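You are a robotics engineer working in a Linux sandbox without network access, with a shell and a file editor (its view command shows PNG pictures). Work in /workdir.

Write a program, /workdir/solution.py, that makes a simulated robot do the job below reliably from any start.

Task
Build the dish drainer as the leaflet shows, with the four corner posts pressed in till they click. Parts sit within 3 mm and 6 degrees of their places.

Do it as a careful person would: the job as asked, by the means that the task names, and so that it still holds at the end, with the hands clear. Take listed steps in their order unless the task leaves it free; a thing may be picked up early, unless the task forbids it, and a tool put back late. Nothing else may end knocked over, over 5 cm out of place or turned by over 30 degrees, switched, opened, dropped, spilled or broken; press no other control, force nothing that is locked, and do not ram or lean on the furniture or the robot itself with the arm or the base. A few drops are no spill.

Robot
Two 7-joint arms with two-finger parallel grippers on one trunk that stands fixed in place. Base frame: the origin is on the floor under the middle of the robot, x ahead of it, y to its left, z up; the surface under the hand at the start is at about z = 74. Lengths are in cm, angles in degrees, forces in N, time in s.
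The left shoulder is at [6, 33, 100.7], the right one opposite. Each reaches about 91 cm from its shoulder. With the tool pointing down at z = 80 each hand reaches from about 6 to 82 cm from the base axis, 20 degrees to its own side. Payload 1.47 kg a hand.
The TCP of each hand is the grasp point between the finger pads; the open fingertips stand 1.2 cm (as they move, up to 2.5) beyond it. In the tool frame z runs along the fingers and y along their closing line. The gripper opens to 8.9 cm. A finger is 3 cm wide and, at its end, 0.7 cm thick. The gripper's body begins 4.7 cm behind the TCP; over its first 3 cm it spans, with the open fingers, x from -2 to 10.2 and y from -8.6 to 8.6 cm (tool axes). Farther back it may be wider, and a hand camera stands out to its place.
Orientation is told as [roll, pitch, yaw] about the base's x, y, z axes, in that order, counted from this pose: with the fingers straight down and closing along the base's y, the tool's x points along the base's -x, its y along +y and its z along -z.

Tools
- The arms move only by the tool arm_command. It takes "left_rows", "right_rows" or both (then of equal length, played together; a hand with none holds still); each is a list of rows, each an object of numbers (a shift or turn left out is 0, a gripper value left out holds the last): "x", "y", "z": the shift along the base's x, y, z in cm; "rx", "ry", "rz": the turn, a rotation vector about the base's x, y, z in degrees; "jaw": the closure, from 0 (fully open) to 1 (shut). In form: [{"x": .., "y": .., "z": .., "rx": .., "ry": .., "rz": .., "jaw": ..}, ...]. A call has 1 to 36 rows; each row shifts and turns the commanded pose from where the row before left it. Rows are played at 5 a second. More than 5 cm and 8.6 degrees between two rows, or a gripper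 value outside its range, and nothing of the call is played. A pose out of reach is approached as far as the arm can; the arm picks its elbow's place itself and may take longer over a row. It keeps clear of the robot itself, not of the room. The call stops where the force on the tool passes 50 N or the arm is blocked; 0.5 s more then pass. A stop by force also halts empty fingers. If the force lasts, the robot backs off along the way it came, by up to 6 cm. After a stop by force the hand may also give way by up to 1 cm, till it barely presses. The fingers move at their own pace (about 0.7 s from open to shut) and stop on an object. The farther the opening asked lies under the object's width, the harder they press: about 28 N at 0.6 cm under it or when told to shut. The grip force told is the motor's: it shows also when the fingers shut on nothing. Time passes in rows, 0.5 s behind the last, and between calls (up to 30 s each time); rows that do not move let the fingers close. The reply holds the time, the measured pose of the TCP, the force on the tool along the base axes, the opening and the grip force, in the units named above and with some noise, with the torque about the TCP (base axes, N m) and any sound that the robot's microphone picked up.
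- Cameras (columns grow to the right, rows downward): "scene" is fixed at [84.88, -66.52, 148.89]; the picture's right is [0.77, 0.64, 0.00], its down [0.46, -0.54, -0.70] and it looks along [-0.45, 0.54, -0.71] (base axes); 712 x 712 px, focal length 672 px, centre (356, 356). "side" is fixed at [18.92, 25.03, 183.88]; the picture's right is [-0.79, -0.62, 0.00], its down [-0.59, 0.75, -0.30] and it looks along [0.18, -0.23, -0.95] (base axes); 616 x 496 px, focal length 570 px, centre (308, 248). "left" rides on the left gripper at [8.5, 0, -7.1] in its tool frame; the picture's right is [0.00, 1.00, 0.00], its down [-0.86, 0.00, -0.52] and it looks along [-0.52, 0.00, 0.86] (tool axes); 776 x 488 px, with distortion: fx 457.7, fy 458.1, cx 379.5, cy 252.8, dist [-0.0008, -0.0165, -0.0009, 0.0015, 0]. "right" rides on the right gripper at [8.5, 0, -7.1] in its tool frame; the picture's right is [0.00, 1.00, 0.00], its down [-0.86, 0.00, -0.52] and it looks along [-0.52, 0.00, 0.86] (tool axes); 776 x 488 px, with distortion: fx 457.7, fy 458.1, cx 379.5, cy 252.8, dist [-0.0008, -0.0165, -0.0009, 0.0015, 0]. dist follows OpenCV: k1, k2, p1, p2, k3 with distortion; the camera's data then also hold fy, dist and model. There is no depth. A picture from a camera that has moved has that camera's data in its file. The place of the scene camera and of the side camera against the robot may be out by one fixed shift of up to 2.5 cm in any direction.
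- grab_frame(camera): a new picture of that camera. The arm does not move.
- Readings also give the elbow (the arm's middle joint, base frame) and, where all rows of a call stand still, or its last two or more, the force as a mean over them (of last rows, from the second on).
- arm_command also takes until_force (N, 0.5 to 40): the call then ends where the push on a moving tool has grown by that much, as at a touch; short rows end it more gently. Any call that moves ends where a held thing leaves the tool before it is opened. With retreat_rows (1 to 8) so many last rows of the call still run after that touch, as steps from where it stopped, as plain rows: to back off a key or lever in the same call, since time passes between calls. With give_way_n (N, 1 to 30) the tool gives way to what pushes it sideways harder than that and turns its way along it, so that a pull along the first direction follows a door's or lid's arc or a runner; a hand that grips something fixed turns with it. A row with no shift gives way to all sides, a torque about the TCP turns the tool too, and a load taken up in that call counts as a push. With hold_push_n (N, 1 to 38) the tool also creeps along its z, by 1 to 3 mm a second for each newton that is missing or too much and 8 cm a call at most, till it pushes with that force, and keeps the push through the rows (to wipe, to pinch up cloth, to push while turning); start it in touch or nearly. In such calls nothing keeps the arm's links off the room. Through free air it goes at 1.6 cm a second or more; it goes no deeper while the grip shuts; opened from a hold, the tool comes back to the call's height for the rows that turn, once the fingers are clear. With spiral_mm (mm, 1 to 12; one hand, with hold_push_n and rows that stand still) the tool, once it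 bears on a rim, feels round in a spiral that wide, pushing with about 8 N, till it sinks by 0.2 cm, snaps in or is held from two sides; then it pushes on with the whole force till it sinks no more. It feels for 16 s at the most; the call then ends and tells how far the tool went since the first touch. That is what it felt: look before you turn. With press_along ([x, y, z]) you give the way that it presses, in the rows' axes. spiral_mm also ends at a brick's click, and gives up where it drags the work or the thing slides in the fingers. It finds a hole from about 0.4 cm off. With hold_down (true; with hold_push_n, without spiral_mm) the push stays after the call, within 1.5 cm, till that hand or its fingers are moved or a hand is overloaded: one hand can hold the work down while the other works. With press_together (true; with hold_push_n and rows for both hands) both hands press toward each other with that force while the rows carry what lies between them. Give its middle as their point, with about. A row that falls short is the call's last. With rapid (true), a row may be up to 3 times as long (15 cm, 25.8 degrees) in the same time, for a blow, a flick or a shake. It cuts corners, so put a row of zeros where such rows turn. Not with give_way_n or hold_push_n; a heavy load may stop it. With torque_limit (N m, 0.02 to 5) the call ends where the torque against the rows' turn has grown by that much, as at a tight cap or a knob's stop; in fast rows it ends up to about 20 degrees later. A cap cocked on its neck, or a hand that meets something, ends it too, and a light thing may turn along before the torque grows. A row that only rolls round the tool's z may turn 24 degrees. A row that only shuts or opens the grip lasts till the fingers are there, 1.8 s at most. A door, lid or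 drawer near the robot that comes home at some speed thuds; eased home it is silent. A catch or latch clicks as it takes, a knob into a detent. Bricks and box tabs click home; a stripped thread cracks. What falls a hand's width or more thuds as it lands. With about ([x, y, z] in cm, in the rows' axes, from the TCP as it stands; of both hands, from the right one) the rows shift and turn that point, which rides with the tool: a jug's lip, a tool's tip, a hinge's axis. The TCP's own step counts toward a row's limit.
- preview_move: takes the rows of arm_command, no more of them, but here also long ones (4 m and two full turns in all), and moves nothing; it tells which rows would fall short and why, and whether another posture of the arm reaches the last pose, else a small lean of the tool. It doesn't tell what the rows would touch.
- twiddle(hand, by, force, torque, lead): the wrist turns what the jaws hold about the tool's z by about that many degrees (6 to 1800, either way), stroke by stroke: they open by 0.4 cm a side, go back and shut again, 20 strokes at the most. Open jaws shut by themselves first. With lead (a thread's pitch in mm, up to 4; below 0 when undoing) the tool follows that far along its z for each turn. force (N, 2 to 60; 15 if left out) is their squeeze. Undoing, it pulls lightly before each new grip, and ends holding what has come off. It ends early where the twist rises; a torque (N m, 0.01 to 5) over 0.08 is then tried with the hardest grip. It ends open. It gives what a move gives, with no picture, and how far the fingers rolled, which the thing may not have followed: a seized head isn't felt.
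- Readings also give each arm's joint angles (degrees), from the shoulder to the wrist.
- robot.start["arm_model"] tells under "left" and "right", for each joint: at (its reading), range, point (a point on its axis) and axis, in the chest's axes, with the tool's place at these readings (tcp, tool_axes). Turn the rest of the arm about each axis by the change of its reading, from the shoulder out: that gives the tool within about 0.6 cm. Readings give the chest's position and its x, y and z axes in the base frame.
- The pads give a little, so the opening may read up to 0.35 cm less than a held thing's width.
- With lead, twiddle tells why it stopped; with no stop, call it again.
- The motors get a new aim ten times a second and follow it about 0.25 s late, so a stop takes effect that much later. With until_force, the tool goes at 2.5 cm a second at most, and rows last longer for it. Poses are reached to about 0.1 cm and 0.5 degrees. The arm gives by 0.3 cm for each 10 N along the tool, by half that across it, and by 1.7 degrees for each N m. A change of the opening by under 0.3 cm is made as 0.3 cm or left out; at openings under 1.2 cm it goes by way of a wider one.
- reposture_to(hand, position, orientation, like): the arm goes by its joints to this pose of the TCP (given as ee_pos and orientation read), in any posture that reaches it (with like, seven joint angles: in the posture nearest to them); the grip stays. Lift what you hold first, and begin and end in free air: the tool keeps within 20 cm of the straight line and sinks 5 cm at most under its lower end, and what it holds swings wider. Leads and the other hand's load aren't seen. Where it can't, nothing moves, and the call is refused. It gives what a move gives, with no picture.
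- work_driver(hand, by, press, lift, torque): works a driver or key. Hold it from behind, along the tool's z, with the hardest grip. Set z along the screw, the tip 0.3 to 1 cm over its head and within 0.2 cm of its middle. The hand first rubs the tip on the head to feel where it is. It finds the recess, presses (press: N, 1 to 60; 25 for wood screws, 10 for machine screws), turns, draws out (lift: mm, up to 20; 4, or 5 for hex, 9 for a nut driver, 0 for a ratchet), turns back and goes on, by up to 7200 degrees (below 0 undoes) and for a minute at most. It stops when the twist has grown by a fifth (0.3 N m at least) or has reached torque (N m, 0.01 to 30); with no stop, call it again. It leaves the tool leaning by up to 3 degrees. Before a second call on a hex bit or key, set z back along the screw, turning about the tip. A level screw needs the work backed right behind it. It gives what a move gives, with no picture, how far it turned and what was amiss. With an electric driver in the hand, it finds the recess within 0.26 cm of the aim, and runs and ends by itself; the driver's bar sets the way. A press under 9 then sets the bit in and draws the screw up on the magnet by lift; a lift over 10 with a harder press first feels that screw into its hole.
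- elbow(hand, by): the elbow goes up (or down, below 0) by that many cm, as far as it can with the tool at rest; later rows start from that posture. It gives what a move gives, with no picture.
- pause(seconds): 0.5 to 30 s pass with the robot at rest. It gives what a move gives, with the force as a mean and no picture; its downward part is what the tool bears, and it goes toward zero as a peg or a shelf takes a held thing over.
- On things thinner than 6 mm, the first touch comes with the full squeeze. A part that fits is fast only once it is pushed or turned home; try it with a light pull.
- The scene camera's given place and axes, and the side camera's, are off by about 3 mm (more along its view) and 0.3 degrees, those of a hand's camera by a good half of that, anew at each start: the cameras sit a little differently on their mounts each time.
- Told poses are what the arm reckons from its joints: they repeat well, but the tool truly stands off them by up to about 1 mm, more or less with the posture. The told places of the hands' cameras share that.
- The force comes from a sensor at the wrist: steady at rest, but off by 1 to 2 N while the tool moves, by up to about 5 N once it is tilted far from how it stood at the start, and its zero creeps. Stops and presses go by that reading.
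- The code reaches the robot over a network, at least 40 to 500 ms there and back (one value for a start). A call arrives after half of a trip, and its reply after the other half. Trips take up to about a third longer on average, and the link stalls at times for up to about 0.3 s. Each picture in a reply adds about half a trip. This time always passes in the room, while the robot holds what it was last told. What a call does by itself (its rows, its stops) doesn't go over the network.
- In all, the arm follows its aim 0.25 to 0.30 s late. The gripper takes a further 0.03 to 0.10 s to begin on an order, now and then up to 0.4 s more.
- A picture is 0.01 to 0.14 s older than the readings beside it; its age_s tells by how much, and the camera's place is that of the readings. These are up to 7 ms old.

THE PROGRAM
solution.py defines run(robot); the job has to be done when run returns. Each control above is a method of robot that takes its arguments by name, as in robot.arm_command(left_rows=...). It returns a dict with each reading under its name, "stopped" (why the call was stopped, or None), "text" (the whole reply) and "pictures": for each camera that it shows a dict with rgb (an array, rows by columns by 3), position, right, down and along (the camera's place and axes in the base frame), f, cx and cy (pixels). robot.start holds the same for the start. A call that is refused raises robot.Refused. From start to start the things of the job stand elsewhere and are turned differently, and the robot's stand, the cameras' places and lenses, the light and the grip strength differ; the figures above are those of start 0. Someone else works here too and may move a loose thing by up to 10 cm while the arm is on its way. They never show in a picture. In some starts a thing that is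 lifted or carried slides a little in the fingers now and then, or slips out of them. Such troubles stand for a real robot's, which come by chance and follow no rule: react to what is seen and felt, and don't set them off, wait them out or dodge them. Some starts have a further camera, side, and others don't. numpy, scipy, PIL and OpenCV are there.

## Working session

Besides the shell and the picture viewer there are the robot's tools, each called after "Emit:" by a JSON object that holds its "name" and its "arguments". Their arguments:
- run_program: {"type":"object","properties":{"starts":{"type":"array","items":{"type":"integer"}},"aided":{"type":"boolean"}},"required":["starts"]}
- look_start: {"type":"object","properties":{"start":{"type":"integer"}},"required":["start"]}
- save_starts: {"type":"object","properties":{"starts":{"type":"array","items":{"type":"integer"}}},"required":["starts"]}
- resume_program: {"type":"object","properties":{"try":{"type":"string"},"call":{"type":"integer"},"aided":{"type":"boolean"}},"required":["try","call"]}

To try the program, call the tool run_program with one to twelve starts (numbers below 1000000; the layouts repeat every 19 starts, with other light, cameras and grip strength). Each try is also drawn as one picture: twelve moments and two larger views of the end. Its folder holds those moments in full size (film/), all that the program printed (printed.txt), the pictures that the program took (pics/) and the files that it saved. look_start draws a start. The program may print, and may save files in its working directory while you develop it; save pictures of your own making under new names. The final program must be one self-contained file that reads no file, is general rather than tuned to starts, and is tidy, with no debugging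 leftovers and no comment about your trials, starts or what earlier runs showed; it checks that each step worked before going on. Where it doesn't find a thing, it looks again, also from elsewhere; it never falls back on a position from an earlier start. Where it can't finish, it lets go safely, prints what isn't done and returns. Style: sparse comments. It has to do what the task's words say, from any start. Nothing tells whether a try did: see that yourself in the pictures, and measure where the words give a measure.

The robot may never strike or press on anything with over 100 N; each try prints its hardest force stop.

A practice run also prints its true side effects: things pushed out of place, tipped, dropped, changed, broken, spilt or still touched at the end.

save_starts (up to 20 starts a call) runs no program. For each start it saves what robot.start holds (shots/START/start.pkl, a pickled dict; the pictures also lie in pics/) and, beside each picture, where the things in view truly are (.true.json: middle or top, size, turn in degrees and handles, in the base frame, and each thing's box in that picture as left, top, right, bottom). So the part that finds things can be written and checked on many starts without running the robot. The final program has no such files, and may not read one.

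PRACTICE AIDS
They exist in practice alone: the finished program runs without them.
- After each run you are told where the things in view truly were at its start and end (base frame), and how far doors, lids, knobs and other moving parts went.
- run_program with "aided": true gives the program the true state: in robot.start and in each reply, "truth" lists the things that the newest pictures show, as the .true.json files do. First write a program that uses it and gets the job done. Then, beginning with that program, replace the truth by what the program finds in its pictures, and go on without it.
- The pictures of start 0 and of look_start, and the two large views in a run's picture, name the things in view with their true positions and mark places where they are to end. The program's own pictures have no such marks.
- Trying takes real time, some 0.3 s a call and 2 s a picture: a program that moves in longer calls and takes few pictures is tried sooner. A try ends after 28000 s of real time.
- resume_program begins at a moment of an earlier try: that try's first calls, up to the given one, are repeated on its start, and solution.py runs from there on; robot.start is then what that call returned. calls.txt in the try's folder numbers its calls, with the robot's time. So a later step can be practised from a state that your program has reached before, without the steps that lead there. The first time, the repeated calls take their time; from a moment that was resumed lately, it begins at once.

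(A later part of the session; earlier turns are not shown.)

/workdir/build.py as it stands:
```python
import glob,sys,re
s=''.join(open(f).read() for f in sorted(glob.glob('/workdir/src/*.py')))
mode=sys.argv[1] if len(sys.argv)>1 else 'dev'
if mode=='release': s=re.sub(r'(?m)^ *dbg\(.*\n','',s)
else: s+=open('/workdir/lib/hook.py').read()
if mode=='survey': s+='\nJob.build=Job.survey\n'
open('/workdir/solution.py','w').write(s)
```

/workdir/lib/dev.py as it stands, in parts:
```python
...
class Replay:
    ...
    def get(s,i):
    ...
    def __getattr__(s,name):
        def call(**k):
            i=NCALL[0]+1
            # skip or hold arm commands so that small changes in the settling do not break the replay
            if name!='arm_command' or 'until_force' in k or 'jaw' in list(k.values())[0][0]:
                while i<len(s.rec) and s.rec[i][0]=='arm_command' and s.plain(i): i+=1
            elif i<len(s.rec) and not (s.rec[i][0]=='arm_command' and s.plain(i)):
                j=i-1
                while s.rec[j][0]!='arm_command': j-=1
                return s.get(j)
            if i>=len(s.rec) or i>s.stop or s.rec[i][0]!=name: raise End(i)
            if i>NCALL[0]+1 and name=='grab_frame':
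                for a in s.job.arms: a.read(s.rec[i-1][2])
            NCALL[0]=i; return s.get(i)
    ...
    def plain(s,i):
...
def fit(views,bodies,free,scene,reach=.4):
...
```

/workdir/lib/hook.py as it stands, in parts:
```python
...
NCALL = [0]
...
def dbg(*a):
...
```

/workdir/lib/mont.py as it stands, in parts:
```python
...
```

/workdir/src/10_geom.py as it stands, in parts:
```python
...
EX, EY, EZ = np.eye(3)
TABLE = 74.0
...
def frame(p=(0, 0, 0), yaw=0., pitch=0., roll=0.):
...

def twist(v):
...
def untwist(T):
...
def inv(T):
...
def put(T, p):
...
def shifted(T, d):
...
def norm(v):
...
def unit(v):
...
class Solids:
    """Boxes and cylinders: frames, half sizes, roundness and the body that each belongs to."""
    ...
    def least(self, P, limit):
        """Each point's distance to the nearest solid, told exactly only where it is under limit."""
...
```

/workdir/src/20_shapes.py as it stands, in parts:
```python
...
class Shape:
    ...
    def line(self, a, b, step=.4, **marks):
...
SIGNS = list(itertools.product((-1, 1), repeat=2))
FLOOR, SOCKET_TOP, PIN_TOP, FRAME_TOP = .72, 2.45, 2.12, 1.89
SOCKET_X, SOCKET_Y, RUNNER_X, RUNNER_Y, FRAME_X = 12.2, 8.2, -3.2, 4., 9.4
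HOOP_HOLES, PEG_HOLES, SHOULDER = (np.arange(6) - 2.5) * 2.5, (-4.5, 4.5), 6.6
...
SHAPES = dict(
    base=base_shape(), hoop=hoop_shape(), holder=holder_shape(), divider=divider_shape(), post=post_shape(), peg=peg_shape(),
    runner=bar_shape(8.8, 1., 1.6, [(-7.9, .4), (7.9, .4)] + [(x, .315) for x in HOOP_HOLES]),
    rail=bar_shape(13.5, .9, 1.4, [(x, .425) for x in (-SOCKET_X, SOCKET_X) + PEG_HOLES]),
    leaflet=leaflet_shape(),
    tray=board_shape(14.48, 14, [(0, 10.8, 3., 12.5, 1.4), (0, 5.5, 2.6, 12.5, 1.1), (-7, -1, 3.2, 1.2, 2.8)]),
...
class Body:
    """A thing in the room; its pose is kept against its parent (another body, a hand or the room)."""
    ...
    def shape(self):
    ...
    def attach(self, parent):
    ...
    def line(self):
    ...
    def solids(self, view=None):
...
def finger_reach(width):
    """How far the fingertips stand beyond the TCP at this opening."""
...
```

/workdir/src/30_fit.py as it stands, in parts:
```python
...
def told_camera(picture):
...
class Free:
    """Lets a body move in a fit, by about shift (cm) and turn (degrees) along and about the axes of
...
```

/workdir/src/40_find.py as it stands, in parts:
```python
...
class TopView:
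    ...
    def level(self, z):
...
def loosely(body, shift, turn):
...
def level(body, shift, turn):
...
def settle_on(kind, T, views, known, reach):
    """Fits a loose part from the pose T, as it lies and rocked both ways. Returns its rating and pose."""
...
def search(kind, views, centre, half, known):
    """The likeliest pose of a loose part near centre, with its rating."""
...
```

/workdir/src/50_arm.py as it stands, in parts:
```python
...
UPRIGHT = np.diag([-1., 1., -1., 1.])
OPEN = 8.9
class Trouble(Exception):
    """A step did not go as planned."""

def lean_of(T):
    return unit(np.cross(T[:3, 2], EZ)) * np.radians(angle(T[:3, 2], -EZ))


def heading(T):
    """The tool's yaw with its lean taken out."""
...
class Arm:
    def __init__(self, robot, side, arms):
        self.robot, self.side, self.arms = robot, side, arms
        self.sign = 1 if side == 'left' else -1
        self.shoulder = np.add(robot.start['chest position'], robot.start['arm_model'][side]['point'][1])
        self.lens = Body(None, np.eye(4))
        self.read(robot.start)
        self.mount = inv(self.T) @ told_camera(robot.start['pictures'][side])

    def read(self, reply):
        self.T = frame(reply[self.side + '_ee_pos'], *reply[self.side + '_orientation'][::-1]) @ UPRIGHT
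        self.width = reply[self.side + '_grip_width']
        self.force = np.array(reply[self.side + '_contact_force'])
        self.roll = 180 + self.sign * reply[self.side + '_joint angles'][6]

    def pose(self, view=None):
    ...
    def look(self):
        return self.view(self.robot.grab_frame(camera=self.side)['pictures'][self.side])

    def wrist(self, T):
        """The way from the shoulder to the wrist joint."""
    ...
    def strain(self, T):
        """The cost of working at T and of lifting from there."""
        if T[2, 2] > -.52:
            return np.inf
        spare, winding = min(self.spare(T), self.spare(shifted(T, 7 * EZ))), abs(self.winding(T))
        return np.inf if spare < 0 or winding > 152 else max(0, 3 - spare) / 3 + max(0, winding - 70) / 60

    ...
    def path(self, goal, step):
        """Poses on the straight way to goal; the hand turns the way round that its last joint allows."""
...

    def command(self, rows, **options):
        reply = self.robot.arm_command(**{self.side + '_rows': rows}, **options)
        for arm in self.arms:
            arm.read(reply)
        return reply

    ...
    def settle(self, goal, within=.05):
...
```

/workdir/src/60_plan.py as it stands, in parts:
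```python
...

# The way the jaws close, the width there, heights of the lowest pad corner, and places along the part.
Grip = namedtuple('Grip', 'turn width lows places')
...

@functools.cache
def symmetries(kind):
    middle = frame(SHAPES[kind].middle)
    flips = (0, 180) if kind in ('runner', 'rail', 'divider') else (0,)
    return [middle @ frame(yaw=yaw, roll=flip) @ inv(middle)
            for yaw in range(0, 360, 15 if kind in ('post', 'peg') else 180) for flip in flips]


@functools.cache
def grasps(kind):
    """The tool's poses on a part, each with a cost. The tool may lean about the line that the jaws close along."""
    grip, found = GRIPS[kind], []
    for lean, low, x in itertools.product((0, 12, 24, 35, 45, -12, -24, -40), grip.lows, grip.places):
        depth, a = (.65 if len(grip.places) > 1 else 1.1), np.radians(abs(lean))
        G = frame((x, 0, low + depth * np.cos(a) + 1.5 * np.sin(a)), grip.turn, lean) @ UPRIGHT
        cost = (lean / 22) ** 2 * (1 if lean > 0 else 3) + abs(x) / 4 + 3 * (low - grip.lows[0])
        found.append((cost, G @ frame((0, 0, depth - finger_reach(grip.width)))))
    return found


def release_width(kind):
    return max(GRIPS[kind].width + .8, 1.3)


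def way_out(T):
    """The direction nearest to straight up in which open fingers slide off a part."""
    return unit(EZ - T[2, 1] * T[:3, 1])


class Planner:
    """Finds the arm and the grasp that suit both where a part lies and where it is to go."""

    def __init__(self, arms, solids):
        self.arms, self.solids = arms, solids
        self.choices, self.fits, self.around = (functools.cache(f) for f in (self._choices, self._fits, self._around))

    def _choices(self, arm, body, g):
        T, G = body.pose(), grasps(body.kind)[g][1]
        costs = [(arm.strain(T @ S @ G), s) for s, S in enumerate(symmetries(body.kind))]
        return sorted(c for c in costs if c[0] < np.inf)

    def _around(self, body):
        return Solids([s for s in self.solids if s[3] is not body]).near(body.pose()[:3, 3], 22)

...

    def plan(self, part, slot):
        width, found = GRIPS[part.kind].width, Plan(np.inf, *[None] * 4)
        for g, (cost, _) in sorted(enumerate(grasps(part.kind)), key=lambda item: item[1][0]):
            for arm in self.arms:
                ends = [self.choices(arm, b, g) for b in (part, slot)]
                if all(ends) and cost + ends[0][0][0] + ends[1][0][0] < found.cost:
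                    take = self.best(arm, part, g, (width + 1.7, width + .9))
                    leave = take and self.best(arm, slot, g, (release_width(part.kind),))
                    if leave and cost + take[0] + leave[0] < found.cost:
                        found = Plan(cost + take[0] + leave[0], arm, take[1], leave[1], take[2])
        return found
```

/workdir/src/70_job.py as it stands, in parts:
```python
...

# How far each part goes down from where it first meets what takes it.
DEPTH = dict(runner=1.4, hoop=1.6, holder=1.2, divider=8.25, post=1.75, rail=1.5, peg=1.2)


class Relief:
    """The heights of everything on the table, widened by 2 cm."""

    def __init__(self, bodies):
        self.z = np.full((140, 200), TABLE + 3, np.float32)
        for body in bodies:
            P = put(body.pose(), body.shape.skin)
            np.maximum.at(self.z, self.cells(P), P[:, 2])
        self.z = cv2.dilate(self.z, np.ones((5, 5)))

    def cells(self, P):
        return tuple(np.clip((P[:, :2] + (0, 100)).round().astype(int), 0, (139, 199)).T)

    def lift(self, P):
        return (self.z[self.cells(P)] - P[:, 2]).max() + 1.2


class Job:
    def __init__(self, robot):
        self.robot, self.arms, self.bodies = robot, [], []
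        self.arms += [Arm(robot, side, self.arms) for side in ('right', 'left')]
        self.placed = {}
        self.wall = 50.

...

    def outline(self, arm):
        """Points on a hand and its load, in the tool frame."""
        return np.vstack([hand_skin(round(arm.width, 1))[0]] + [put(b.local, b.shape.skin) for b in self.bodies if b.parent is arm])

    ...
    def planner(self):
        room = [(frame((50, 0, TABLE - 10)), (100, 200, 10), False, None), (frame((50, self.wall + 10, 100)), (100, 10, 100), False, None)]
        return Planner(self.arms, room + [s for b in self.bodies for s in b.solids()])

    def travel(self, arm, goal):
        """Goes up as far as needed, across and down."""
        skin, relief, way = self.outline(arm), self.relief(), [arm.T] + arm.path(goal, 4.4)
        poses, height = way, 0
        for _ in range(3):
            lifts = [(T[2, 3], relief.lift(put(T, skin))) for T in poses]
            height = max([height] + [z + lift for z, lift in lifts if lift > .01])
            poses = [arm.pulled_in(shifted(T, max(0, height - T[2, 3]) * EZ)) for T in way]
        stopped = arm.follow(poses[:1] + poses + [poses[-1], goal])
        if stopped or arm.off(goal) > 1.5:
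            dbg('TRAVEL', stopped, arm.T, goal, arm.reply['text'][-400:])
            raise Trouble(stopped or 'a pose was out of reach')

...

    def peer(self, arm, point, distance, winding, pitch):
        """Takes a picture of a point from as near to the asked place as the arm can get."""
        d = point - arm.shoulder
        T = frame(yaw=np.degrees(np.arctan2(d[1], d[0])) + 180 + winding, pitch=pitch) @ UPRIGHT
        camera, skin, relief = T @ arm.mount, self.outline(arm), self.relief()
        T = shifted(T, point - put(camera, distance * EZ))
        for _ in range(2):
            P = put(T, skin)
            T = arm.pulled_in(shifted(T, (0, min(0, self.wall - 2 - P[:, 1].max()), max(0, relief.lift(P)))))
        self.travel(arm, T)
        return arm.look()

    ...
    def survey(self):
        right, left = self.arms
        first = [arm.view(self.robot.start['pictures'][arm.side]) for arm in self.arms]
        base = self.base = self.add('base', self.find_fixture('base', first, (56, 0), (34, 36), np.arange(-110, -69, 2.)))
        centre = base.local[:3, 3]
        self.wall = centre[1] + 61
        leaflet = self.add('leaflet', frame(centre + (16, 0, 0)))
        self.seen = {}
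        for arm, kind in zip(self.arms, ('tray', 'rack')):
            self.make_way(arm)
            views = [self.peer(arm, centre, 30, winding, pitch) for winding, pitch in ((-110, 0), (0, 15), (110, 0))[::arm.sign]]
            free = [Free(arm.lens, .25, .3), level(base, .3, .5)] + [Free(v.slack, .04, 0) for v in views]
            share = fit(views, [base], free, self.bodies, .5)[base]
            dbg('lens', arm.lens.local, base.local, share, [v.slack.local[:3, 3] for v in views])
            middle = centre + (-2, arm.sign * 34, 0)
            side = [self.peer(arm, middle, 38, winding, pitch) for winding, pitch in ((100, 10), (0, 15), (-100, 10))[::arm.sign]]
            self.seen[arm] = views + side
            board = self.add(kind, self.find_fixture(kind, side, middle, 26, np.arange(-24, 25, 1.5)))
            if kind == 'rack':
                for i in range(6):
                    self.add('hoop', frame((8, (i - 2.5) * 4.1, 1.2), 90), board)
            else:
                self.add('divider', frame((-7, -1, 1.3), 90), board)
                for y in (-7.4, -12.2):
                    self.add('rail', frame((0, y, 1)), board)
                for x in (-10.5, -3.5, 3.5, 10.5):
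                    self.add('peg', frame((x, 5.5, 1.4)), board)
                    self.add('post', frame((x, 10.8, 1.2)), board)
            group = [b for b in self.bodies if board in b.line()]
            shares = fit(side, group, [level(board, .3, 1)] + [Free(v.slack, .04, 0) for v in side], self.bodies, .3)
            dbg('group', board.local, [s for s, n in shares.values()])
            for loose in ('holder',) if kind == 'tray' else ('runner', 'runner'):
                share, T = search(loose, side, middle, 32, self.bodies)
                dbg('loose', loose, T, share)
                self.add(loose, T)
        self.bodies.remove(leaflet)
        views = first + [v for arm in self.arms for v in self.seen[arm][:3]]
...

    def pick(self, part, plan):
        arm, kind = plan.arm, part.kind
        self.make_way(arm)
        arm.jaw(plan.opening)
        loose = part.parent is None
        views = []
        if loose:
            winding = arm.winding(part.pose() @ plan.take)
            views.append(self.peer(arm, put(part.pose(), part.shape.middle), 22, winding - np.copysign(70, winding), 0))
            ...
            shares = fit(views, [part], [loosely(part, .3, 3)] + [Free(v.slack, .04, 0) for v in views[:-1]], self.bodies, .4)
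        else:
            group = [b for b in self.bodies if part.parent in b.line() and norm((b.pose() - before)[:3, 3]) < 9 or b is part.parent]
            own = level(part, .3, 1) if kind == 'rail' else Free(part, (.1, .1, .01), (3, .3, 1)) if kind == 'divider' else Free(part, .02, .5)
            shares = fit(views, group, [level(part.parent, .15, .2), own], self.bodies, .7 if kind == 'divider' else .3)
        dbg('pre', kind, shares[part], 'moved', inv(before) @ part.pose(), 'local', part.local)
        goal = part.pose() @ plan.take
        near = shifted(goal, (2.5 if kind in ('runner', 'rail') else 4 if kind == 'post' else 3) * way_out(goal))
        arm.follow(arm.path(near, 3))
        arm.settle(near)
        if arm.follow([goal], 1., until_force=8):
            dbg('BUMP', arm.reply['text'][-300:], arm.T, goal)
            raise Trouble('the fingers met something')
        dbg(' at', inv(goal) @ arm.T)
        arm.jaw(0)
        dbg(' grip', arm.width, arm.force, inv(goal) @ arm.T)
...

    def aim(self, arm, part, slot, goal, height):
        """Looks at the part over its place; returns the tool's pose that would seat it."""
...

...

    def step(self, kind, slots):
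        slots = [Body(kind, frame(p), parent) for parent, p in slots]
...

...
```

```bash
cd /workdir; python - <<'E'
s=open('src/50_arm.py').read()
s=s.replace('''        self.read(robot.start)
        self.mount = inv(self.T) @ told_camera(robot.start['pictures'][side])
''','''        self.read(robot.start)
        self.mount, self.looks = inv(self.T) @ told_camera(robot.start['pictures'][side]), 1
        self.limit = 99.
''')
s=s.replace("        self.roll = 180","        self.elbow = reply[self.side + '_elbow'] - self.shoulder\n        self.roll = 180")
s=s.replace('''        return self.view(self.robot.grab_frame(camera=self.side)['pictures'][self.side])
''','''        """Takes a picture; the camera's place tells the hand's pose more finely than the readings do."""
        picture = self.robot.grab_frame(camera=self.side)['pictures'][self.side]
        self.looks += 1
        self.mount = self.mount @ twist(untwist(inv(self.T @ self.mount) @ told_camera(picture)) / self.looks)
        self.T = told_camera(picture) @ inv(self.mount)
        return self.view(picture)
''')
s=s.replace("        if T[2, 2] > -.52:","        if T[2, 2] > -.52 or -self.sign * T[1, 3] > self.limit:")
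a=s.index("    def command(")
s=s[:a]+'''    def call(self, control, **arguments):
        self.reply = getattr(self.robot, control)(**arguments)
        for arm in self.arms:
            arm.read(self.reply)
        return self.reply['stopped']

    def follow(self, poses, step=4.5, **options):
        """Moves through the poses; returns why the move was stopped, or None. The arm aims in
        steps of 1 mm and half a degree, so shifts are rounded and very small turns left out."""
        moves = np.array([np.r_[(B - A)[:3, 3], np.degrees(untwist(B @ inv(A))[3:])] for A, B in zip([self.T] + poses, poses)])
        moves[-1, :3] += moves[:, :3].sum(0).round(1) - moves[:, :3].sum(0)
        if np.abs(moves[:, 3:]).sum(0).max() < .3:
            moves[:, 3:] = 0
        rows = []
        for move in moves:
            n = int(np.ceil(max(norm(move[:3]) / step, norm(move[3:]) / 8.4, .1)))
            rows += [dict(zip(('x', 'y', 'z', 'rx', 'ry', 'rz'), map(float, move / n)))] * n
        for i in range(0, len(rows), 36):
            if stopped := self.call('arm_command', **{self.side + '_rows': rows[i:i + 36]}, **options):
                return stopped

    def shift(self, d, step=2., **options):
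        return self.follow([shifted(self.T, d)], step, **options)

    def jaw(self, width):
        self.call('arm_command', **{self.side + '_rows': [dict(jaw=float(np.clip(1 - width / OPEN, 0, 1)))]})

    def folded(self, T):
        return norm(self.wrist(T)[:2]) < 35

    def raise_elbow(self):
        """The elbow drifts sideways as the arm works, and could swing out into the room."""
        for _ in range(4):
            if abs(self.elbow @ unit(np.cross(EZ, self.wrist(self.T)))) < (4 if self.folded(self.T) else 7):
                return
            self.call('elbow', hand=self.side, by=8)

    def fly(self, poses):
        """Follows a long way through free air, minding the elbow."""
        cuts = [i for i, T in enumerate(poses) if i == 0 or i % 3 == 0 and self.folded(T)]
        for i, j in zip(cuts, cuts[1:] + [len(poses)]):
            self.raise_elbow()
            if stopped := self.follow(poses[i:j]):
                raise Trouble(stopped)
        if norm((self.T - poses[-1])[:3, 3]) > 1 or norm(untwist(inv(self.T) @ poses[-1])[3:]) > .07:
            dbg('SHORT', self.T, poses[-1], self.reply['text'][-400:])
            raise Trouble('a pose was out of reach')
'''
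open('src/50_arm.py','w').write(s)

s=open('src/70_job.py').read()
a=s.index("        stopped = arm.follow(poses[:1]"); b=s.index("    def peer(")
s=s[:a]+'''        arm.fly(poses[:1] + poses + [poses[-1], goal])

    def make_way(self, arm):
        """Parks the other arm beside the work, half stretched."""
        other = self.arms[1 - self.arms.index(arm)]
        y = self.centre[1] + (47 if other.sign > 0 else -55)
        spot = frame((other.shoulder[0] + np.sqrt(max(400, 47 ** 2 - (y - other.shoulder[1]) ** 2)), y, 103), 180) @ UPRIGHT
        if norm((other.T - spot)[:3, 3]) > 3:
            self.travel(other, spot)

'''+s[b:]
s=s.replace('''        centre = base.local[:3, 3]
        self.wall = centre[1] + 61
''','''        centre = self.centre = base.local[:3, 3].copy()
        self.wall, right.limit, left.limit = centre[1] + 61, centre[1] + 21, 29 - centre[1]
''')
s=s.replace('''        arm.follow(arm.path(near, 3))
        arm.settle(near)
        if arm.follow([goal], 1., until_force=8):''','''        arm.follow(arm.path(near, 3))
        if arm.shift((goal - near)[:3, 3], 1., until_force=8):''')
a=s.index("    def aim("); b=s.index("    def step(")
s=s[:a]+'''    def assembly(self):
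        return [b for b in self.bodies if self.base in b.line()]

    def aim(self, arm, part, grasped, pivot):
        """Looks at the held part and at the base, and corrects both."""
        view = arm.look()
        part.local = grasped
        grip, base = Free(part, (.05, .03, 0), (.5, 0, .3), pivot), level(self.base, .1, .1)
        shares = fit([view], self.assembly() + [part], [grip, base], self.bodies, .3)
        tight = part.local
        wide = Free(part, (.3, .05, .3), (1, 5, .5), pivot)
        share = fit([view], [part], [wide], self.bodies, .3)[part]
        dbg(' aim part', shares[part], 'base', shares[self.base], 'grip', grip.x * (1, 1, 1, 57.3, 57.3, 57.3), 'base', base.x[:2], 'wide', share[0], wide.x * (1, 1, 1, 57.3, 57.3, 57.3), 'w', arm.width)
        part.local = tight

    def place(self, part, slot, plan):
        arm, kind = plan.arm, part.kind
        turn, grasped = plan.leave @ inv(plan.take), part.local
        pivot = frame(put(plan.take, 1.4 * EZ), heading(plan.take))

        def tool(height):
            return shifted(slot.pose() @ turn @ inv(part.local), (DEPTH[kind] + height) * EZ)

        def miss():
            tip = put(part.pose(), put(inv(turn), (0, 0, 0)))
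            return (slot.pose()[:3, 3] - tip) * (1, 1, 0), np.degrees(np.abs(untwist(tool(0) @ inv(arm.T))[3:]).max())

        self.travel(arm, tool(4))
        self.aim(arm, part, grasped, pivot)
        for _ in range(2):
            arm.follow(arm.path(tool(.5), 2))
            self.aim(arm, part, grasped, pivot)
            dbg(' miss', *miss())
            if miss()[1] < .6:
                break
        if np.abs(miss()[0]).max() > .05:
            arm.shift(miss()[0])
        seat = tool(-DEPTH[kind])
        stopped = arm.shift((seat[2, 3] - .8 - arm.T[2, 3]) * EZ, .25, until_force=6)
        dbg(' down', (arm.T - seat)[:3, 3], arm.force, bool(stopped), [l for l in arm.reply['text'].split('\\n') if 'sound' in l or 'click' in l])
        if kind == 'post':
            stopped = arm.shift(-1.5 * EZ, .15, until_force=30)
            dbg(' press', (arm.T - seat)[:3, 3], arm.force, arm.reply['text'].split('right_elbow')[-1][20:], list(arm.reply)[-9:])
        arm.jaw(release_width(kind))
        part.parent, part.local = slot.parent, slot.local.copy()
        self.placed[slot] = part
        arm.shift(6 * EZ, 2.)
        view = arm.look()
        own = Free(part, (.03, .03, 0), (.2, 3, .3), frame(.8 * EZ)) if kind == 'hoop' else loosely(part, .2, 2)
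        shares = fit([view], self.assembly(), [own, level(self.base, .1, .15)], self.bodies, .6 if kind == 'hoop' else .3)
        dbg(' check', shares[part], inv(slot.local) @ part.local)
        part.local = slot.local.copy()

'''+s[b:]
open('src/70_job.py','w').write(s)
s=open('lib/dev.py').read()
s=s.replace("            i=NCALL[0]+1\n","""            i=NCALL[0]+1
            if name=='elbow' and not (i<len(s.rec) and s.rec[i][0]=='elbow'): return s.get(max(j for j in range(i) if s.rec[j][0]!='grab_frame'))
            while name!='elbow' and i<len(s.rec) and s.rec[i][0]=='elbow': i+=1
""").replace("while i<len(s.rec) and s.rec[i][0]=='arm_command' and s.plain(i): i+=1","while name!='elbow' and i<len(s.rec) and (s.rec[i][0]=='elbow' or s.rec[i][0]=='arm_command' and s.plain(i)): i+=1")
open('lib/dev.py','w').write(s)
E
python build.py
```

```text
(no output)
```

Emit:
{"name": "run_program", "arguments": {"starts": [0]}}

```text
start 0: the program ran to its end; ended at 187 s after 120 calls; force stops 0; side effects: none; picture: runs/007_start0/film.png
truly, at the start (base frame, cm): drainer base middle [49.5, -2.0, 75.2], turned -91.0 degrees; hoop runner middle [53.4, 44.5, 75.4], turned -157.0 degrees; hoop runner middle [39.9, 25.9, 75.8], turned -117.0 degrees; plate hoop middle [55.4, 38.2, 79.4], turned -91.0 degrees; plate hoop middle [55.3, 34.1, 79.4], turned -91.0 degrees; plate hoop middle [55.3, 30.0, 79.4], turned -91.0 degrees; plate hoop middle [55.2, 25.9, 79.4], turned -91.0 degrees; plate hoop middle [55.1, 21.8, 79.4], turned -91.0 degrees; plate hoop middle [55.0, 17.7, 79.4], turned -91.0 degrees; side rail middle [48.1, -47.0, 75.7], turned -2.0 degrees; side rail middle [48.3, -42.2, 75.7], turned -2.0 degrees; cup peg middle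 [38.1, -29.0, 78.6], turned -92.0 degrees; cup peg middle [45.1, -29.2, 78.6], turned -92.0 degrees; cup peg middle [52.1, -29.4, 78.6], turned -92.0 degrees; cup peg middle [59.1, -29.6, 78.6], turned -92.0 degrees; cutlery holder middle [54.4, -36.0, 79.2], turned -92.0 degrees
truly, at the end (base frame, cm): drainer base middle [49.5, -2.0, 75.2], turned -91.0 degrees; hoop runner middle [53.4, 44.5, 75.4], turned -157.0 degrees; hoop runner middle [44.9, 23.7, 75.8], turned -117.0 degrees; plate hoop middle [55.4, 38.2, 79.4], turned -91.0 degrees; plate hoop middle [55.3, 34.1, 79.4], turned -91.0 degrees; plate hoop middle [55.3, 30.0, 79.4], turned -91.0 degrees; plate hoop middle [55.2, 25.9, 79.4], turned -91.0 degrees; plate hoop middle [55.1, 21.8, 79.4], turned -91.0 degrees; plate hoop middle [55.0, 17.7, 79.4], turned -91.0 degrees; side rail middle [48.1, -47.0, 75.7], turned -2.0 degrees; side rail middle [48.3, -42.2, 75.7], turned -2.0 degrees; cup peg middle [38.1, -29.0, 78.6], turned -92.0 degrees; cup peg middle [45.1, -29.2, 78.6], turned -92.0 degrees; cup peg middle [52.1, -29.4, 78.6], turned -92.0 degrees; cup peg middle [59.1, -29.6, 78.6], turned -92.0 degrees; cutlery holder middle [54.4, -36.0, 79.2], turned -92.0 degrees
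^^^^^^^^^^^^^^^^^^^^^^^^^^^^^^^^^^^^^^^^^^^^^^^^^^^^^^^^^^^^^^^^^^^^^^
  File "solution.py", line 1128, in step
    self.pick(parts[i], plans[i][j])
    ~~~~~~~~~^^^^^^^^^^^^^^^^^^^^^^^
  File "solution.py", line 1058, in pick
    raise Trouble('the grip missed')
<run_path>.Trouble: the grip missed
```

```bash
cd /workdir; grep -v -e cand -e ' at ' -e lifted -e 'aim part' runs/007_start0/log.txt | sed -n '12,300p' | cut -c1-170 | grep -v '^ ' | sed 's/-0\.00/0/g; s/0\.00/0/g; s/-0\.0\b/0/g; s/\b0\.0\b/0/g; s/\b0\././g' | awk '/==/{printf "\n"} {$1=""; printf "%s;", $0}' | cut -c1-700
```

```text
 == runner left .07 <0 0 2.81|180.0 0 0> (-3.20 4.00 .72); pre runner (.89 454) moved <-.03 -.03 0|2.0 -.2 -.1> local <39.92 25.90 75.05|.4 -.1 62.7>; grip 0 (-.10 .50 .40) <-.02 .03 -.05|-.3 .1 0>; Traceback (most recent call last):; the grip missed;; real 146.54 cpu 28.18;
```

```bash
cd /workdir; cat > t1.py <<'E'
import sys; sys.path.insert(0,'lib')
from dev import *
r=Replay(7); s0=''
for i,(n,k,q) in enumerate(r.rec):
    if n=='elbow': print(i,'E',q[k['hand']+'_elbow'],np.round(q[k['hand']+'_joint angles'][:3]),end='; ')
    elif n=='arm_command':
        s=list(k)[0][:-5]; print('\n',i,s[0],len(k[s+'_rows']),np.round(q[s+'_ee_pos']),np.round(q[s+'_elbow']),end=' ') if i<45 or i>100 else 0
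E
python t1.py | cut -c1-260
```

```text
 1 l 3 [ 39.  10. 108.] [  4.  35. 130.] 
 2 l 3 [ 41.  15. 107.] [  3.  35. 130.] 
 3 l 3 [ 42.  20. 107.] [  3.  35. 130.] 
 4 l 3 [ 44.  24. 106.] [  2.  35. 130.] 
 5 l 3 [ 46.  29. 105.] [  3.  34. 130.] 
 6 l 3 [ 47.  34. 105.] [  5.  34. 130.] 
 7 l 9 [ 51.  45. 103.] [ 10.  34. 130.] 8 E [4.8, -40.41, 129.5] [ 60. -22. -32.]; 9 E [3.19, -37.4, 130.02] [ 41. -19. -17.]; 
 10 r 3 [ 42. -16. 106.] [  5. -36. 130.] 
 11 r 7 [44.  2. 93.] [ 13. -26. 129.] 
 13 r 20 [51. -1. 94.] [ 13. -27. 129.] 
 15 r 20 [51. -9. 93.] [ 14. -26. 128.] 
 17 r 9 [ 47. -38. 100.] [  5. -38. 130.] 18 E [5.3, -38.0, 130.01] [ 41. -15. -40.]; 19 E [5.3, -38.0, 130.01] [ 41. -15. -40.]; 20 E [5.3, -38.0, 130.01] [ 41. -15. -40.]; 21 E [5.3, -38.0, 130.01] [ 41. -15. -40.]; 
 22 r 3 [ 46. -43. 101.] [  4. -39. 130.] 24 E [4.5, -35.31, 130.29] [ 14. -14. -20.]; 
 25 r 3 [ 46. -42. 101.] [  4. -35. 130.] 
 26 r 3 [ 47. -41. 101.] [  4. -36. 130.] 
 27 r 3 [ 48. -40. 101.] [  4. -36. 130.] 
 28 r 3 [ 50. -39. 101.] [  4. -37. 130.] 
 29 r 3 [ 51. -37. 102.] [  3. -37. 130.] 30 E [3.43, -36.91, 130.1] [ 26. -17. -28.]; 31 E [3.5, -36.9, 130.1] [ 26. -17. -28.]; 32 E [3.5, -36.9, 130.1] [ 26. -17. -28.]; 33 E [3.5, -36.9, 130.1] [ 26. -17. -28.]; 
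 34 r 3 [ 51. -37. 101.] [  3. -37. 130.] 35 E [3.29, -37.29, 130.01] [ 27. -17. -29.]; 36 E [3.29, -37.29, 130.01] [ 27. -17. -29.]; 37 E [3.29, -37.29, 130.01] [ 27. -17. -29.]; 38 E [3.29, -37.29, 130.01] [ 27. -17. -29.]; 
 39 r 1 [ 52. -36. 102.] [  3. -37. 130.] 41 E [3.4, -37.21, 129.98] [ 28. -17. -29.]; 42 E [3.4, -37.21, 129.98] [ 28. -17. -29.]; 43 E [3.4, -37.21, 129.98] [ 28. -17. -29.]; 44 E [3.4, -37.21, 129.98] [ 28. -17. -29.]; 46 E [3.38, -37.4, 130.01] [ 29. -17. 
 101 l 3 [ 46.  25. 101.] [  5.  37. 130.] 
 102 l 1 [ 46.  25. 101.] [  5.  37. 130.] 
 104 l 1 [ 46.  25. 101.] [  5.  37. 130.] 
 105 l 3 [ 46.  25. 100.] [  5.  36. 130.] 
 106 l 3 [45. 26. 97.] [  5.  36. 130.] 
 107 l 3 [44. 25. 94.] [  5.  35. 130.] 
 108 l 3 [43. 26. 91.] [  5.  35. 130.] 
 109 l 3 [43. 26. 88.] [  6.  34. 130.] 
 110 l 2 [43. 26. 88.] [  6.  34. 130.] 
 112 l 3 [42. 26. 87.] [  6.  34. 130.] 
 113 l 3 [41. 26. 87.] [  5.  34. 130.] 
 114 l 3 [40. 26. 85.] [  5.  34. 130.] 
 115 l 3 [40. 26. 85.] [  4.  34. 130.] 
 116 l 1 [40. 26. 85.] [  4.  34. 130.] 
 118 l 2 [40. 26. 80.] [  9.  32. 130.] 
 119 l 3 [40. 26. 78.] [ 11.  32. 130.] 
 120 l 1 [40. 26. 78.] [ 11.  32. 130.] 
```

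```bash
cd /workdir; python - <<'E'
s=open('src/50_arm.py').read()
a=s.index("    def folded("); b=s.index("        for i, j in zip(cuts")
s=s[:a]+'''    def raise_elbow(self):
        """The elbow drifts sideways as the arm works, and could swing out into the room."""
        last = np.inf
        while 6 < (drift := abs(self.elbow @ unit(np.cross(EZ, self.wrist(self.T))))) < last - 1:
            last = drift
            self.call('elbow', hand=self.side, by=8)

    def fly(self, poses):
        """Follows a long way through free air, minding the elbow where the arm folds."""
        cuts = [i for i, T in enumerate(poses) if i == 0 or i % 3 == 0 and norm(self.wrist(T)[:2]) < 27]
'''+s[b:]
open('src/50_arm.py','w').write(s)

s=open('src/60_plan.py').read()
a=s.index("# The way the jaws close"); b=s.index("@functools.cache\ndef symmetries")
s=s[:a]+'''# A grasp holds the tool's pose on the part. A rough one will only do to move the part to a better spot.
Grasp = namedtuple('Grasp', 'cost pose width rough')
Plan = namedtuple('Plan', 'cost part slot arm grasp take leave opening', defaults=[None] * 7)
BARS = ('runner', 'rail')


class Slot(Body):
    """A place for a part, which goes down by depth from where it first meets it. After being let go
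    the part lies at lands."""

    def __init__(self, kind, local, parent, depth=0., lands=None):
        super().__init__(kind, local, parent)
        self.depth, self.lands = depth, local if lands is None else lands


'''+s[b:]
a=s.index("@functools.cache\ndef grasps"); b=s.index("def way_out")
s=s[:a]+'''@functools.cache
def grasps(kind):
    found = []

    def add(F, width, cost=0., depth=1.1, leans=(0, 12, 24, 35, 45, -12, -24, -40), rolls=(0,), rough=False):
        """The jaws close along F's y, and the pads come down to its origin."""
        for lean, roll in itertools.product(leans, rolls):
            a, b = np.radians(np.abs([lean, roll]))
            G = F @ frame((0, 0, depth * np.cos(a) + 1.5 * np.sin(a) + (width / 2 + 1.15) * np.sin(b)), 0, lean, roll)
            price = cost + (lean / 22) ** 2 * (1 if lean > 0 else 3) + (roll / 12) ** 2
            found.append(Grasp(price, G @ UPRIGHT @ frame((0, 0, depth - finger_reach(width))), width, rough))

    if kind in BARS:
        hx, hy, hz = SHAPES[kind].solids[0][1]
        for x in np.array((0, -.3, .3, -.6, .6)) * hx:
            for low in (.3, .7, 1.):
                add(frame((x, 0, low)), 2 * hy, abs(x) / 4 + 3 * (low - .3), .65)
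            add(frame((x, 0, .2)), 2 * hy, abs(x) / 4, .65, (0, 15, 30), (-19, -12, 12, 19), True)
            add(frame((x, hy - .75, hz), roll=-90), 2 * hz, abs(x) / 4, .4, (0, 12), rough=True)
    else:
        turn, width, low = dict(hoop=(90, .6, 7.), holder=(90, 5., 6.), divider=(0, .3, 8.), post=(0, 1.4, 4.3), peg=(0, 1.3, 3.9))[kind]
        add(frame((0, 0, low), turn), width)
    return sorted(found, key=lambda g: g.cost)


def release_width(grasp, slot):
    return max(grasp.width + (.8 if slot.lands is slot.local else .45), 1.3)


'''+s[b:]
s=s.replace("grasps(body.kind)[g][1]","grasps(body.kind)[g].pose")
a=s.index("    def plan(")
s=s[:a]+'''    def plan(self, part, slot, rough=False):
        found = Plan(np.inf)
        for (g, grasp), arm in itertools.product(enumerate(grasps(part.kind)), self.arms):
            cost = grasp.cost + 2 * self.failed.count((part, arm, g))
            if cost >= found.cost or grasp.rough > rough or not self.choices(arm, part, g) or not self.choices(arm, slot, g):
                continue
            if cost + self.choices(arm, part, g)[0][0] + self.choices(arm, slot, g)[0][0] < found.cost:
                take = self.best(arm, part, g, (grasp.width + 1.7, grasp.width + .9))
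                leave = take and self.best(arm, slot, g, (release_width(grasp, slot),), part)
                if leave and cost + take[0] + leave[0] < found.cost:
                    found = Plan(cost + take[0] + leave[0], part, slot, arm, g, take[1], leave[1], take[2])
        return found

    def room_for(self, slot, part):
        P = put(slot.parent.pose() @ slot.lands, slot.shape.skin)
        others = Solids([s for s in self.solids if s[3] not in (part, None) and s[0][2, 3] > TABLE + .6 * (s[3] is slot.parent)])
        return others.least(P, 1).min() > .9

    def detour(self, part, slot, spots):
        """The first of two moves, by way of a spot where the part can be gripped anew."""
        best = np.inf, Plan(np.inf)
        for spot in spots:
            first = self.plan(part, spot, True)
            if first.cost < best[0]:
                cost = first.cost + self.plan(Body(part.kind, spot.lands, spot.parent), slot).cost
                best = min(best, (cost, first), key=lambda b: b[0])
        return best[1]
'''
s=s.replace('''    def __init__(self, arms, solids):
        self.arms, self.solids = arms, solids''','''    def __init__(self, arms, solids, failed):
        self.arms, self.solids, self.failed = arms, solids, failed''')
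s=s.replace('''    def _around(self, body):
        return Solids([s for s in self.solids if s[3] is not body]).near''','''    def _around(self, body):
        return Solids([s for s in self.solids if s[3] is not body]).near''')
s=s.replace("(release_width(grasp, slot),), part)","(release_width(grasp, slot),))")
open('src/60_plan.py','w').write(s)

s=open('src/70_job.py').read()
s=s.replace('''# How far each part goes down from where it first meets what takes it.
DEPTH = dict(runner=1.4, hoop=1.6, holder=1.2, divider=8.25, post=1.75, rail=1.5, peg=1.2)


''','')
s=s.replace("        self.placed = {}\n","        self.placed, self.homes, self.failed = {}, [], []\n")
s=s.replace("for s in b.solids()])\n\n    def travel","for s in b.solids()], self.failed)\n\n    def travel")
a=s.index("            if kind == 'rack':"); b=s.index("            group = [b for b in self.bodies if board")
s=s[:a]+'''            self.boards.append(board)
            for part, local, depth in STOCK[kind]:
                self.homes.append(Slot(part, local, board, depth))
                self.add(part, local, board)
'''+s[b:]
s=s.replace("        self.seen = {}\n","        self.seen, self.boards = {}, []\n")
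s=s.replace('''class Relief:''','''# What stands ready on each board, and how deep it sits there.
STOCK = dict(
    rack=[('hoop', frame((8, (i - 2.5) * 4.1, 1.2), 90), 2.2) for i in range(6)],
    tray=[('divider', frame((-7, -1, 1.3), 90), 1.9)] + [('rail', frame((0, y, 1)), 0) for y in (-7.4, -12.2)]
    + [(kind, frame((x, y, z)), depth) for kind, y, z, depth in (('peg', 5.5, 1.4, 1.2), ('post', 10.8, 1.2, 1.8))
       for x in (-10.5, -3.5, 3.5, 10.5)])


class Relief:''')
a=s.index("    def pick(")
s=s[:a]+'''    def family(self, body):
        root = body.line()[-1]
        return root, [b for b in self.bodies if root in b.line()]

    def find_again(self, part, arm):
        """Looks for a part that is not where it was believed to be: nearby, then all over the table."""
        last = part.pose()
        self.bodies.remove(part)
        near = np.r_[put(last, part.shape.middle)[:2], TABLE + 1]
        wide = sorted((self.centre + (-4, y, 1) for y in (-34, 0, 34)), key=lambda p: norm(p - near))
        for point, distance, half in [(near, 30, 18)] + [(p, 38, 30) for p in wide]:
            if -arm.sign * (point[1] - self.centre[1]) > 5:
                arm = self.other(arm)
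            self.make_way(arm)
            arm.jaw(OPEN)
            views = [self.peer(arm, point, distance, winding, 10) for winding in (100, 0, -100)]
            rated, T = max(settle_on(part.kind, last, views, self.bodies, .7), search(part.kind, views, point, half, self.bodies), key=lambda f: f[0])
            dbg('found', part.kind, rated, T)
            if rated > .5:
                part.parent, part.local = None, T
                self.bodies.append(part)
                return
        raise Lost(f'a {part.kind} is not to be found')

    def examine(self, plan):
        """Hovers over the part and makes sure of its pose."""
        arm, part = plan.arm, plan.part
        before, views = part.pose(), []
        if part.parent is None:
            winding = arm.winding(before @ plan.take)
            views.append(self.peer(arm, put(before, part.shape.middle), 22, winding - np.copysign(70, winding), 0))
        self.travel(arm, shifted(before @ plan.take, 7 * EZ if part.parent is None else 5 * EZ))
        views.append(arm.look())
        if part.parent is None:
            part.local = settle_on(part.kind, before, views, [b for b in self.bodies if b is not part], .5)[1]
        else:
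            root, group = self.family(part)
            own = dict(rail=level(part, .3, 1), divider=Free(part, (.1, .1, 0), (3, 0, 1))).get(part.kind, Free(part, (.02, .02, 0), .4))
            fit(views, group, [level(root, .15, .2), own], self.bodies, .7 if part.kind == 'divider' else .3)
        share = fit(views[-1:], [part], [], self.bodies)[part]
        dbg('pre', part.kind, share, 'moved', inv(before) @ part.pose(), 'local', part.local)
        if share[0] < .35:
            raise Trouble(f'the {part.kind} is no longer where it was')
        return norm(put(part.pose(), part.shape.skin) - put(before, part.shape.skin)).max() < .6

    def pick(self, plan):
        arm, part, grasp = plan.arm, plan.part, grasps(plan.part.kind)[plan.grasp]
        goal = part.pose() @ plan.take
        way = (2.5 if part.kind in BARS else 4) * way_out(goal)
        if arm.follow(arm.path(shifted(goal, way), 3)) or arm.shift(-way, 1., until_force=6):
            dbg('BUMP', arm.reply['text'][-300:], arm.T, goal)
            raise Trouble('the fingers met something')
        arm.jaw(0)
        dbg(' grip', arm.width, arm.force, inv(goal) @ arm.T)
        if not -.2 < arm.width - grasp.width < (.6 if grasp.rough else .2):
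            raise Trouble('the grip missed')
        part.attach(arm)
        if not grasp.rough:
            part.local = twist(untwist(part.local @ plan.take) * (1, 0, 1, 0, 1, 0)) @ inv(plan.take)
        if arm.shift(3 * EZ, 1.):
            raise Trouble('the lift was stopped')

    def aim(self, plan, grasped):
        """Looks at the held part and at its place, and corrects both."""
        arm, part = plan.arm, plan.part
        view, (root, group) = arm.look(), self.family(plan.slot)
        pivot = frame(put(plan.take, 1.4 * EZ), heading(plan.take))
        part.local = grasped
        grip, base = Free(part, (.05, .03, 0), (.5, 0, .3), pivot), level(root, .1, .1)
        shares = fit([view], group + [part], [grip, base], self.bodies, .3)
        tight = part.local
        wide = Free(part, (.3, .05, .3), (1, 5, .5), pivot)
        share = fit([view], [part], [wide], self.bodies, .3)[part]
        dbg(' aim part', shares[part], 'base', shares[root], 'grip', grip.x * (1, 1, 1, 57.3, 57.3, 57.3), 'base', base.x[:2], 'wide', share[0], wide.x * (1, 1, 1, 57.3, 57.3, 57.3), 'w', arm.width)
        part.local = tight

    def place(self, plan):
        arm, part, slot = plan.arm, plan.part, plan.slot
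        turn, grasped = plan.leave @ inv(plan.take), part.local

        def tool(height):
            return shifted(slot.pose() @ turn @ inv(part.local), height * EZ)

        self.travel(arm, tool(slot.depth + 4))
        if slot.depth:
            self.aim(plan, grasped)
        for attempt in range(4):
            for _ in range(2):
                if arm.follow(arm.path(tool(slot.depth + .5), 2)):
                    raise Trouble('the way down was stopped')
                if slot.depth:
                    self.aim(plan, grasped)
                if np.abs(untwist(tool(0) @ inv(arm.T))[3:]).max() < np.radians(.6):
                    break
            miss = (slot.pose() - part.pose() @ inv(turn))[:3, 3] * (1, 1, 0)
            if np.abs(miss).max() > .05:
                arm.shift(miss)
            seat = tool(0)[2, 3]
            stopped = arm.shift((seat - .8 - arm.T[2, 3]) * EZ, .25, until_force=6)
            short = arm.T[2, 3] - seat
            dbg(' down', attempt, 'miss', miss[:2], 'short', short, arm.force, bool(stopped), [l for l in arm.reply['text'].split('\\n') if 'sound' in l or 'click' in l])
            if short < (.7 if part.kind == 'post' else .3) or not slot.depth:
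                break
            arm.shift((slot.depth + .5 - short) * EZ, 1.)
        else:
            raise Trouble(f'the {part.kind} would not go in')
        if part.kind == 'post':
            stopped = arm.shift(-1.5 * EZ, .15, until_force=30)
            dbg(' press', arm.T[2, 3] - seat, arm.force, arm.reply['text'].split('right_elbow')[-1][20:], list(arm.reply)[-9:])
        arm.jaw(release_width(grasps(part.kind)[plan.grasp], slot))
        part.parent, part.local = slot.parent, slot.lands
        arm.shift(6 * way_out(arm.T), 1.5)

    def check(self, plan):
        arm, part, slot = plan.arm, plan.part, plan.slot
        view = arm.look()
        own = Free(part, (.03, .03, 0), (.2, 3, .3), frame(.8 * EZ)) if part.kind == 'hoop' else loosely(part, .2, 2)
        shares = fit([view], self.family(slot)[1], [own, level(self.base, .1, .15)], self.bodies, .6 if part.kind == 'hoop' else .3)
        dbg(' check', shares[part], inv(slot.local) @ part.local)
        part.local = slot.local
        self.placed[slot] = part

    def spots(self, part, planner):
        """Free places where a part can be set down; a bar that lies on its side is tipped over there."""
        found = [h for h in self.homes if h.kind == part.kind and h.depth and all(norm((b.pose() - h.pose())[:3, 3]) > 1 for b in self.bodies)]
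        if part.kind in BARS + ('holder',):
            places = [(-6, y, 0) for y in (-10, -5, 0, 5, 10)] + [(x, y, 90) for x in (-11, -7, -3) for y in (-3, 3)]
            for board, (x, y, yaw) in itertools.product(self.boards, places):
                flat = frame((x, y, 1), yaw)
                if not planner.room_for(Slot(part.kind, flat, board), part):
                    continue
                if part.kind in BARS and abs(part.pose()[2, 2]) < .65:
                    edges = [frame((0, s * part.shape.solids[0][1][1], 0)) for s in (-1, 1)]
                    found += [Slot(part.kind, flat @ E @ frame(roll=roll) @ inv(E), board, 0, flat) for E, roll in zip(edges, (40, -40))]
                else:
                    found.append(Slot(part.kind, flat, board))
        return found

    def choose(self, slots):
        parts = [b for b in self.bodies if b.kind == slots[0].kind and b not in self.placed.values()]
        planner = self.planner()
        plans = [[planner.plan(p, s) for s in slots] for p in parts]
        costs = np.array([[min(p.cost, 99) for p in row] for row in plans])
        for i, j in sorted(zip(*linear_sum_assignment(costs)), key=lambda k: costs[k]):
            plan = plans[i][j] if costs[i, j] < 99 else planner.detour(parts[i], slots[j], self.spots(parts[i], planner))
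            if plan.arm:
                return plan
        raise Lost(f'no {slots[0].kind} can be gripped and brought to its place')

    def recover(self, plan):
        arm, part = plan.arm, plan.part
        if part.parent is arm:
            if arm.width > .15:
                raise Lost('still holding')
            part.attach(None)
        else:
            arm.jaw(plan.opening)
        arm.shift(4 * way_out(arm.T))
        self.find_again(part, arm)

    def step(self, kind, depth, places):
        slots = [Slot(kind, frame(p), parent, depth) for parent, p in places]
        while todo := [s for s in slots if s not in self.placed]:
            plan = self.choose(todo)
            dbg('==', kind, plan.arm.side, plan.cost, plan.take, plan.slot.local, 'direct' if plan.slot in slots else 'VIA')
            try:
                self.make_way(plan.arm)
                plan.arm.jaw(plan.opening)
                if self.examine(plan):
                    self.pick(plan)
                    self.place(plan)
                    if plan.slot in slots:
                        self.check(plan)
                    elif not plan.slot.depth:
                        plan.part.attach(None)
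            except Trouble as trouble:
                dbg('TROUBLE', str(trouble), plan.arm.T, plan.arm.width)
                self.failed.append((plan.part, plan.arm, plan.grasp))
                if len(self.failed) > 5:
                    raise Lost('too much went wrong')
                self.recover(plan)
        return [self.placed[s] for s in slots]

    def build(self):
        self.survey()
        base = self.base
        self.step('runner', 1.4, [(base, (RUNNER_X, s * RUNNER_Y, FLOOR)) for s in (-1, 1)])
        self.step('hoop', 1.6, [(base, (RUNNER_X + x, 0, FLOOR)) for x in HOOP_HOLES])
        holder, = self.step('holder', 1.2, [(base, (FRAME_X, 0, FLOOR))])
        self.step('divider', 8.25, [(holder, (0, 0, .25))])
        self.step('post', 1.75, [(base, (i * SOCKET_X, j * SOCKET_Y, FLOOR)) for i, j in SIGNS])
        rails = self.step('rail', 1.5, [(base, (0, s * SOCKET_Y, FLOOR + SHOULDER)) for s in (-1, 1)])
        self.step('peg', 1.2, [(rail, (x, 0, .2)) for rail in rails for x in PEG_HOLES])


def run(robot):
    Job(robot).build()
'''
s=s.replace("        other = self.arms[1 - self.arms.index(arm)]\n","        other = self.other(arm)\n")
s=s.replace("    def outline(","    def other(self, arm):\n        return self.arms[1 - self.arms.index(arm)]\n\n    def outline(")
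open('src/70_job.py','w').write(s)
s=open('src/50_arm.py').read()
s=s.replace('''def lean_of''','''class Lost(Exception):
    """The job cannot go on."""


def lean_of''')
open('src/50_arm.py','w').write(s)
E
cat > lg.sh <<'E'
#!/bin/bash
# lg.sh RUN [grep -v pattern] : compact log
f=$(ls -d /workdir/runs/$(printf %03d $1)_*)/log.txt
grep -v -e cand -e "${2:-aim part}" $f | grep -v '^ ' | cut -c1-260 | sed 's/-0\.00\b/0/g; s/\b0\.00\b/0/g; s/-0\.0\b/0/g; s/\b0\.0\b/0/g; s/\b0\././g; s/ True \[\]//' | awk '/==|TROUBLE/{printf "\n%s",$1} {$1=""; printf "%s;", $0}'; echo
E
chmod +x lg.sh; python build.py
```

```text
(no output)
```

Emit:
{"name": "run_program", "arguments": {"starts": [0]}}

```text
start 0: the program ran to its end; ended at 344 s after 192 calls; force stops 0; side effects: drainer cup0 is still touched; picture: runs/008_start0/film.png
truly, at the start (base frame, cm): drainer base middle [49.5, -2.0, 75.2], turned -91.0 degrees; hoop runner middle [53.4, 44.5, 75.4], turned -157.0 degrees; hoop runner middle [39.9, 25.9, 75.8], turned -117.0 degrees; plate hoop middle [55.4, 38.2, 79.4], turned -91.0 degrees; plate hoop middle [55.3, 34.1, 79.4], turned -91.0 degrees; plate hoop middle [55.3, 30.0, 79.4], turned -91.0 degrees; plate hoop middle [55.2, 25.9, 79.4], turned -91.0 degrees; plate hoop middle [55.1, 21.8, 79.4], turned -91.0 degrees; plate hoop middle [55.0, 17.7, 79.4], turned -91.0 degrees; side rail middle [48.1, -47.0, 75.7], turned -2.0 degrees; side rail middle [48.3, -42.2, 75.7], turned -2.0 degrees; cup peg middle [38.1, -29.0, 78.6], turned -92.0 degrees; cup peg middle [45.1, -29.2, 78.6], turned -92.0 degrees; cup peg middle [52.1, -29.4, 78.6], turned -92.0 degrees; cup peg middle [59.1, -29.6, 78.6], turned -92.0 degrees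; cutlery holder middle [54.4, -36.0, 79.2], turned -92.0 degrees
truly, at the end (base frame, cm): drainer base middle [49.5, -2.0, 75.2], turned -91.0 degrees; hoop runner middle [45.6, 1.2, 75.5], turned 89.0 degrees; hoop runner middle [53.6, 1.1, 75.5], turned 89.0 degrees; plate hoop middle [49.5, -5.0, 78.9], turned -91.0 degrees; plate hoop middle [49.5, -2.8, 78.9], turned -91.0 degrees; plate hoop middle [49.6, -0.1, 78.9], turned -91.0 degrees; plate hoop middle [49.6, 2.6, 78.9], turned -91.0 degrees; plate hoop middle [49.7, 4.9, 78.9], turned -91.0 degrees; plate hoop middle [49.6, 7.7, 78.9], turned -91.0 degrees; side rail middle [48.1, -47.0, 75.7], turned -2.0 degrees; side rail middle [48.3, -42.2, 75.7], turned -2.0 degrees; cup peg middle [38.1, -29.0, 78.6], turned -92.0 degrees; cup peg middle [45.1, -29.2, 78.6], turned -92.0 degrees; cup peg middle [52.1, -29.4, 78.6], turned -92.0 degrees; cup peg middle [59.1, -29.6, 78.6], turned -92.0 degrees; cutlery holder middle [49.4, -11.5, 80.8], turned -91.0 degrees
1.2, [(base, (FRAME_X, 0, FLOOR))])
              ~~~~~~~~~^^^^^^^^^^^^^^^^^^^^^^^^^^^^^^^^^^^^^^^^^^^^^^
  File "solution.py", line 1247, in step
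    self.recover(plan)
    ~~~~~~~~~~~~^^^^^^
  File "solution.py", line 1220, in recover
    raise Lost('still holding')
<run_path>.Lost: still holding
```

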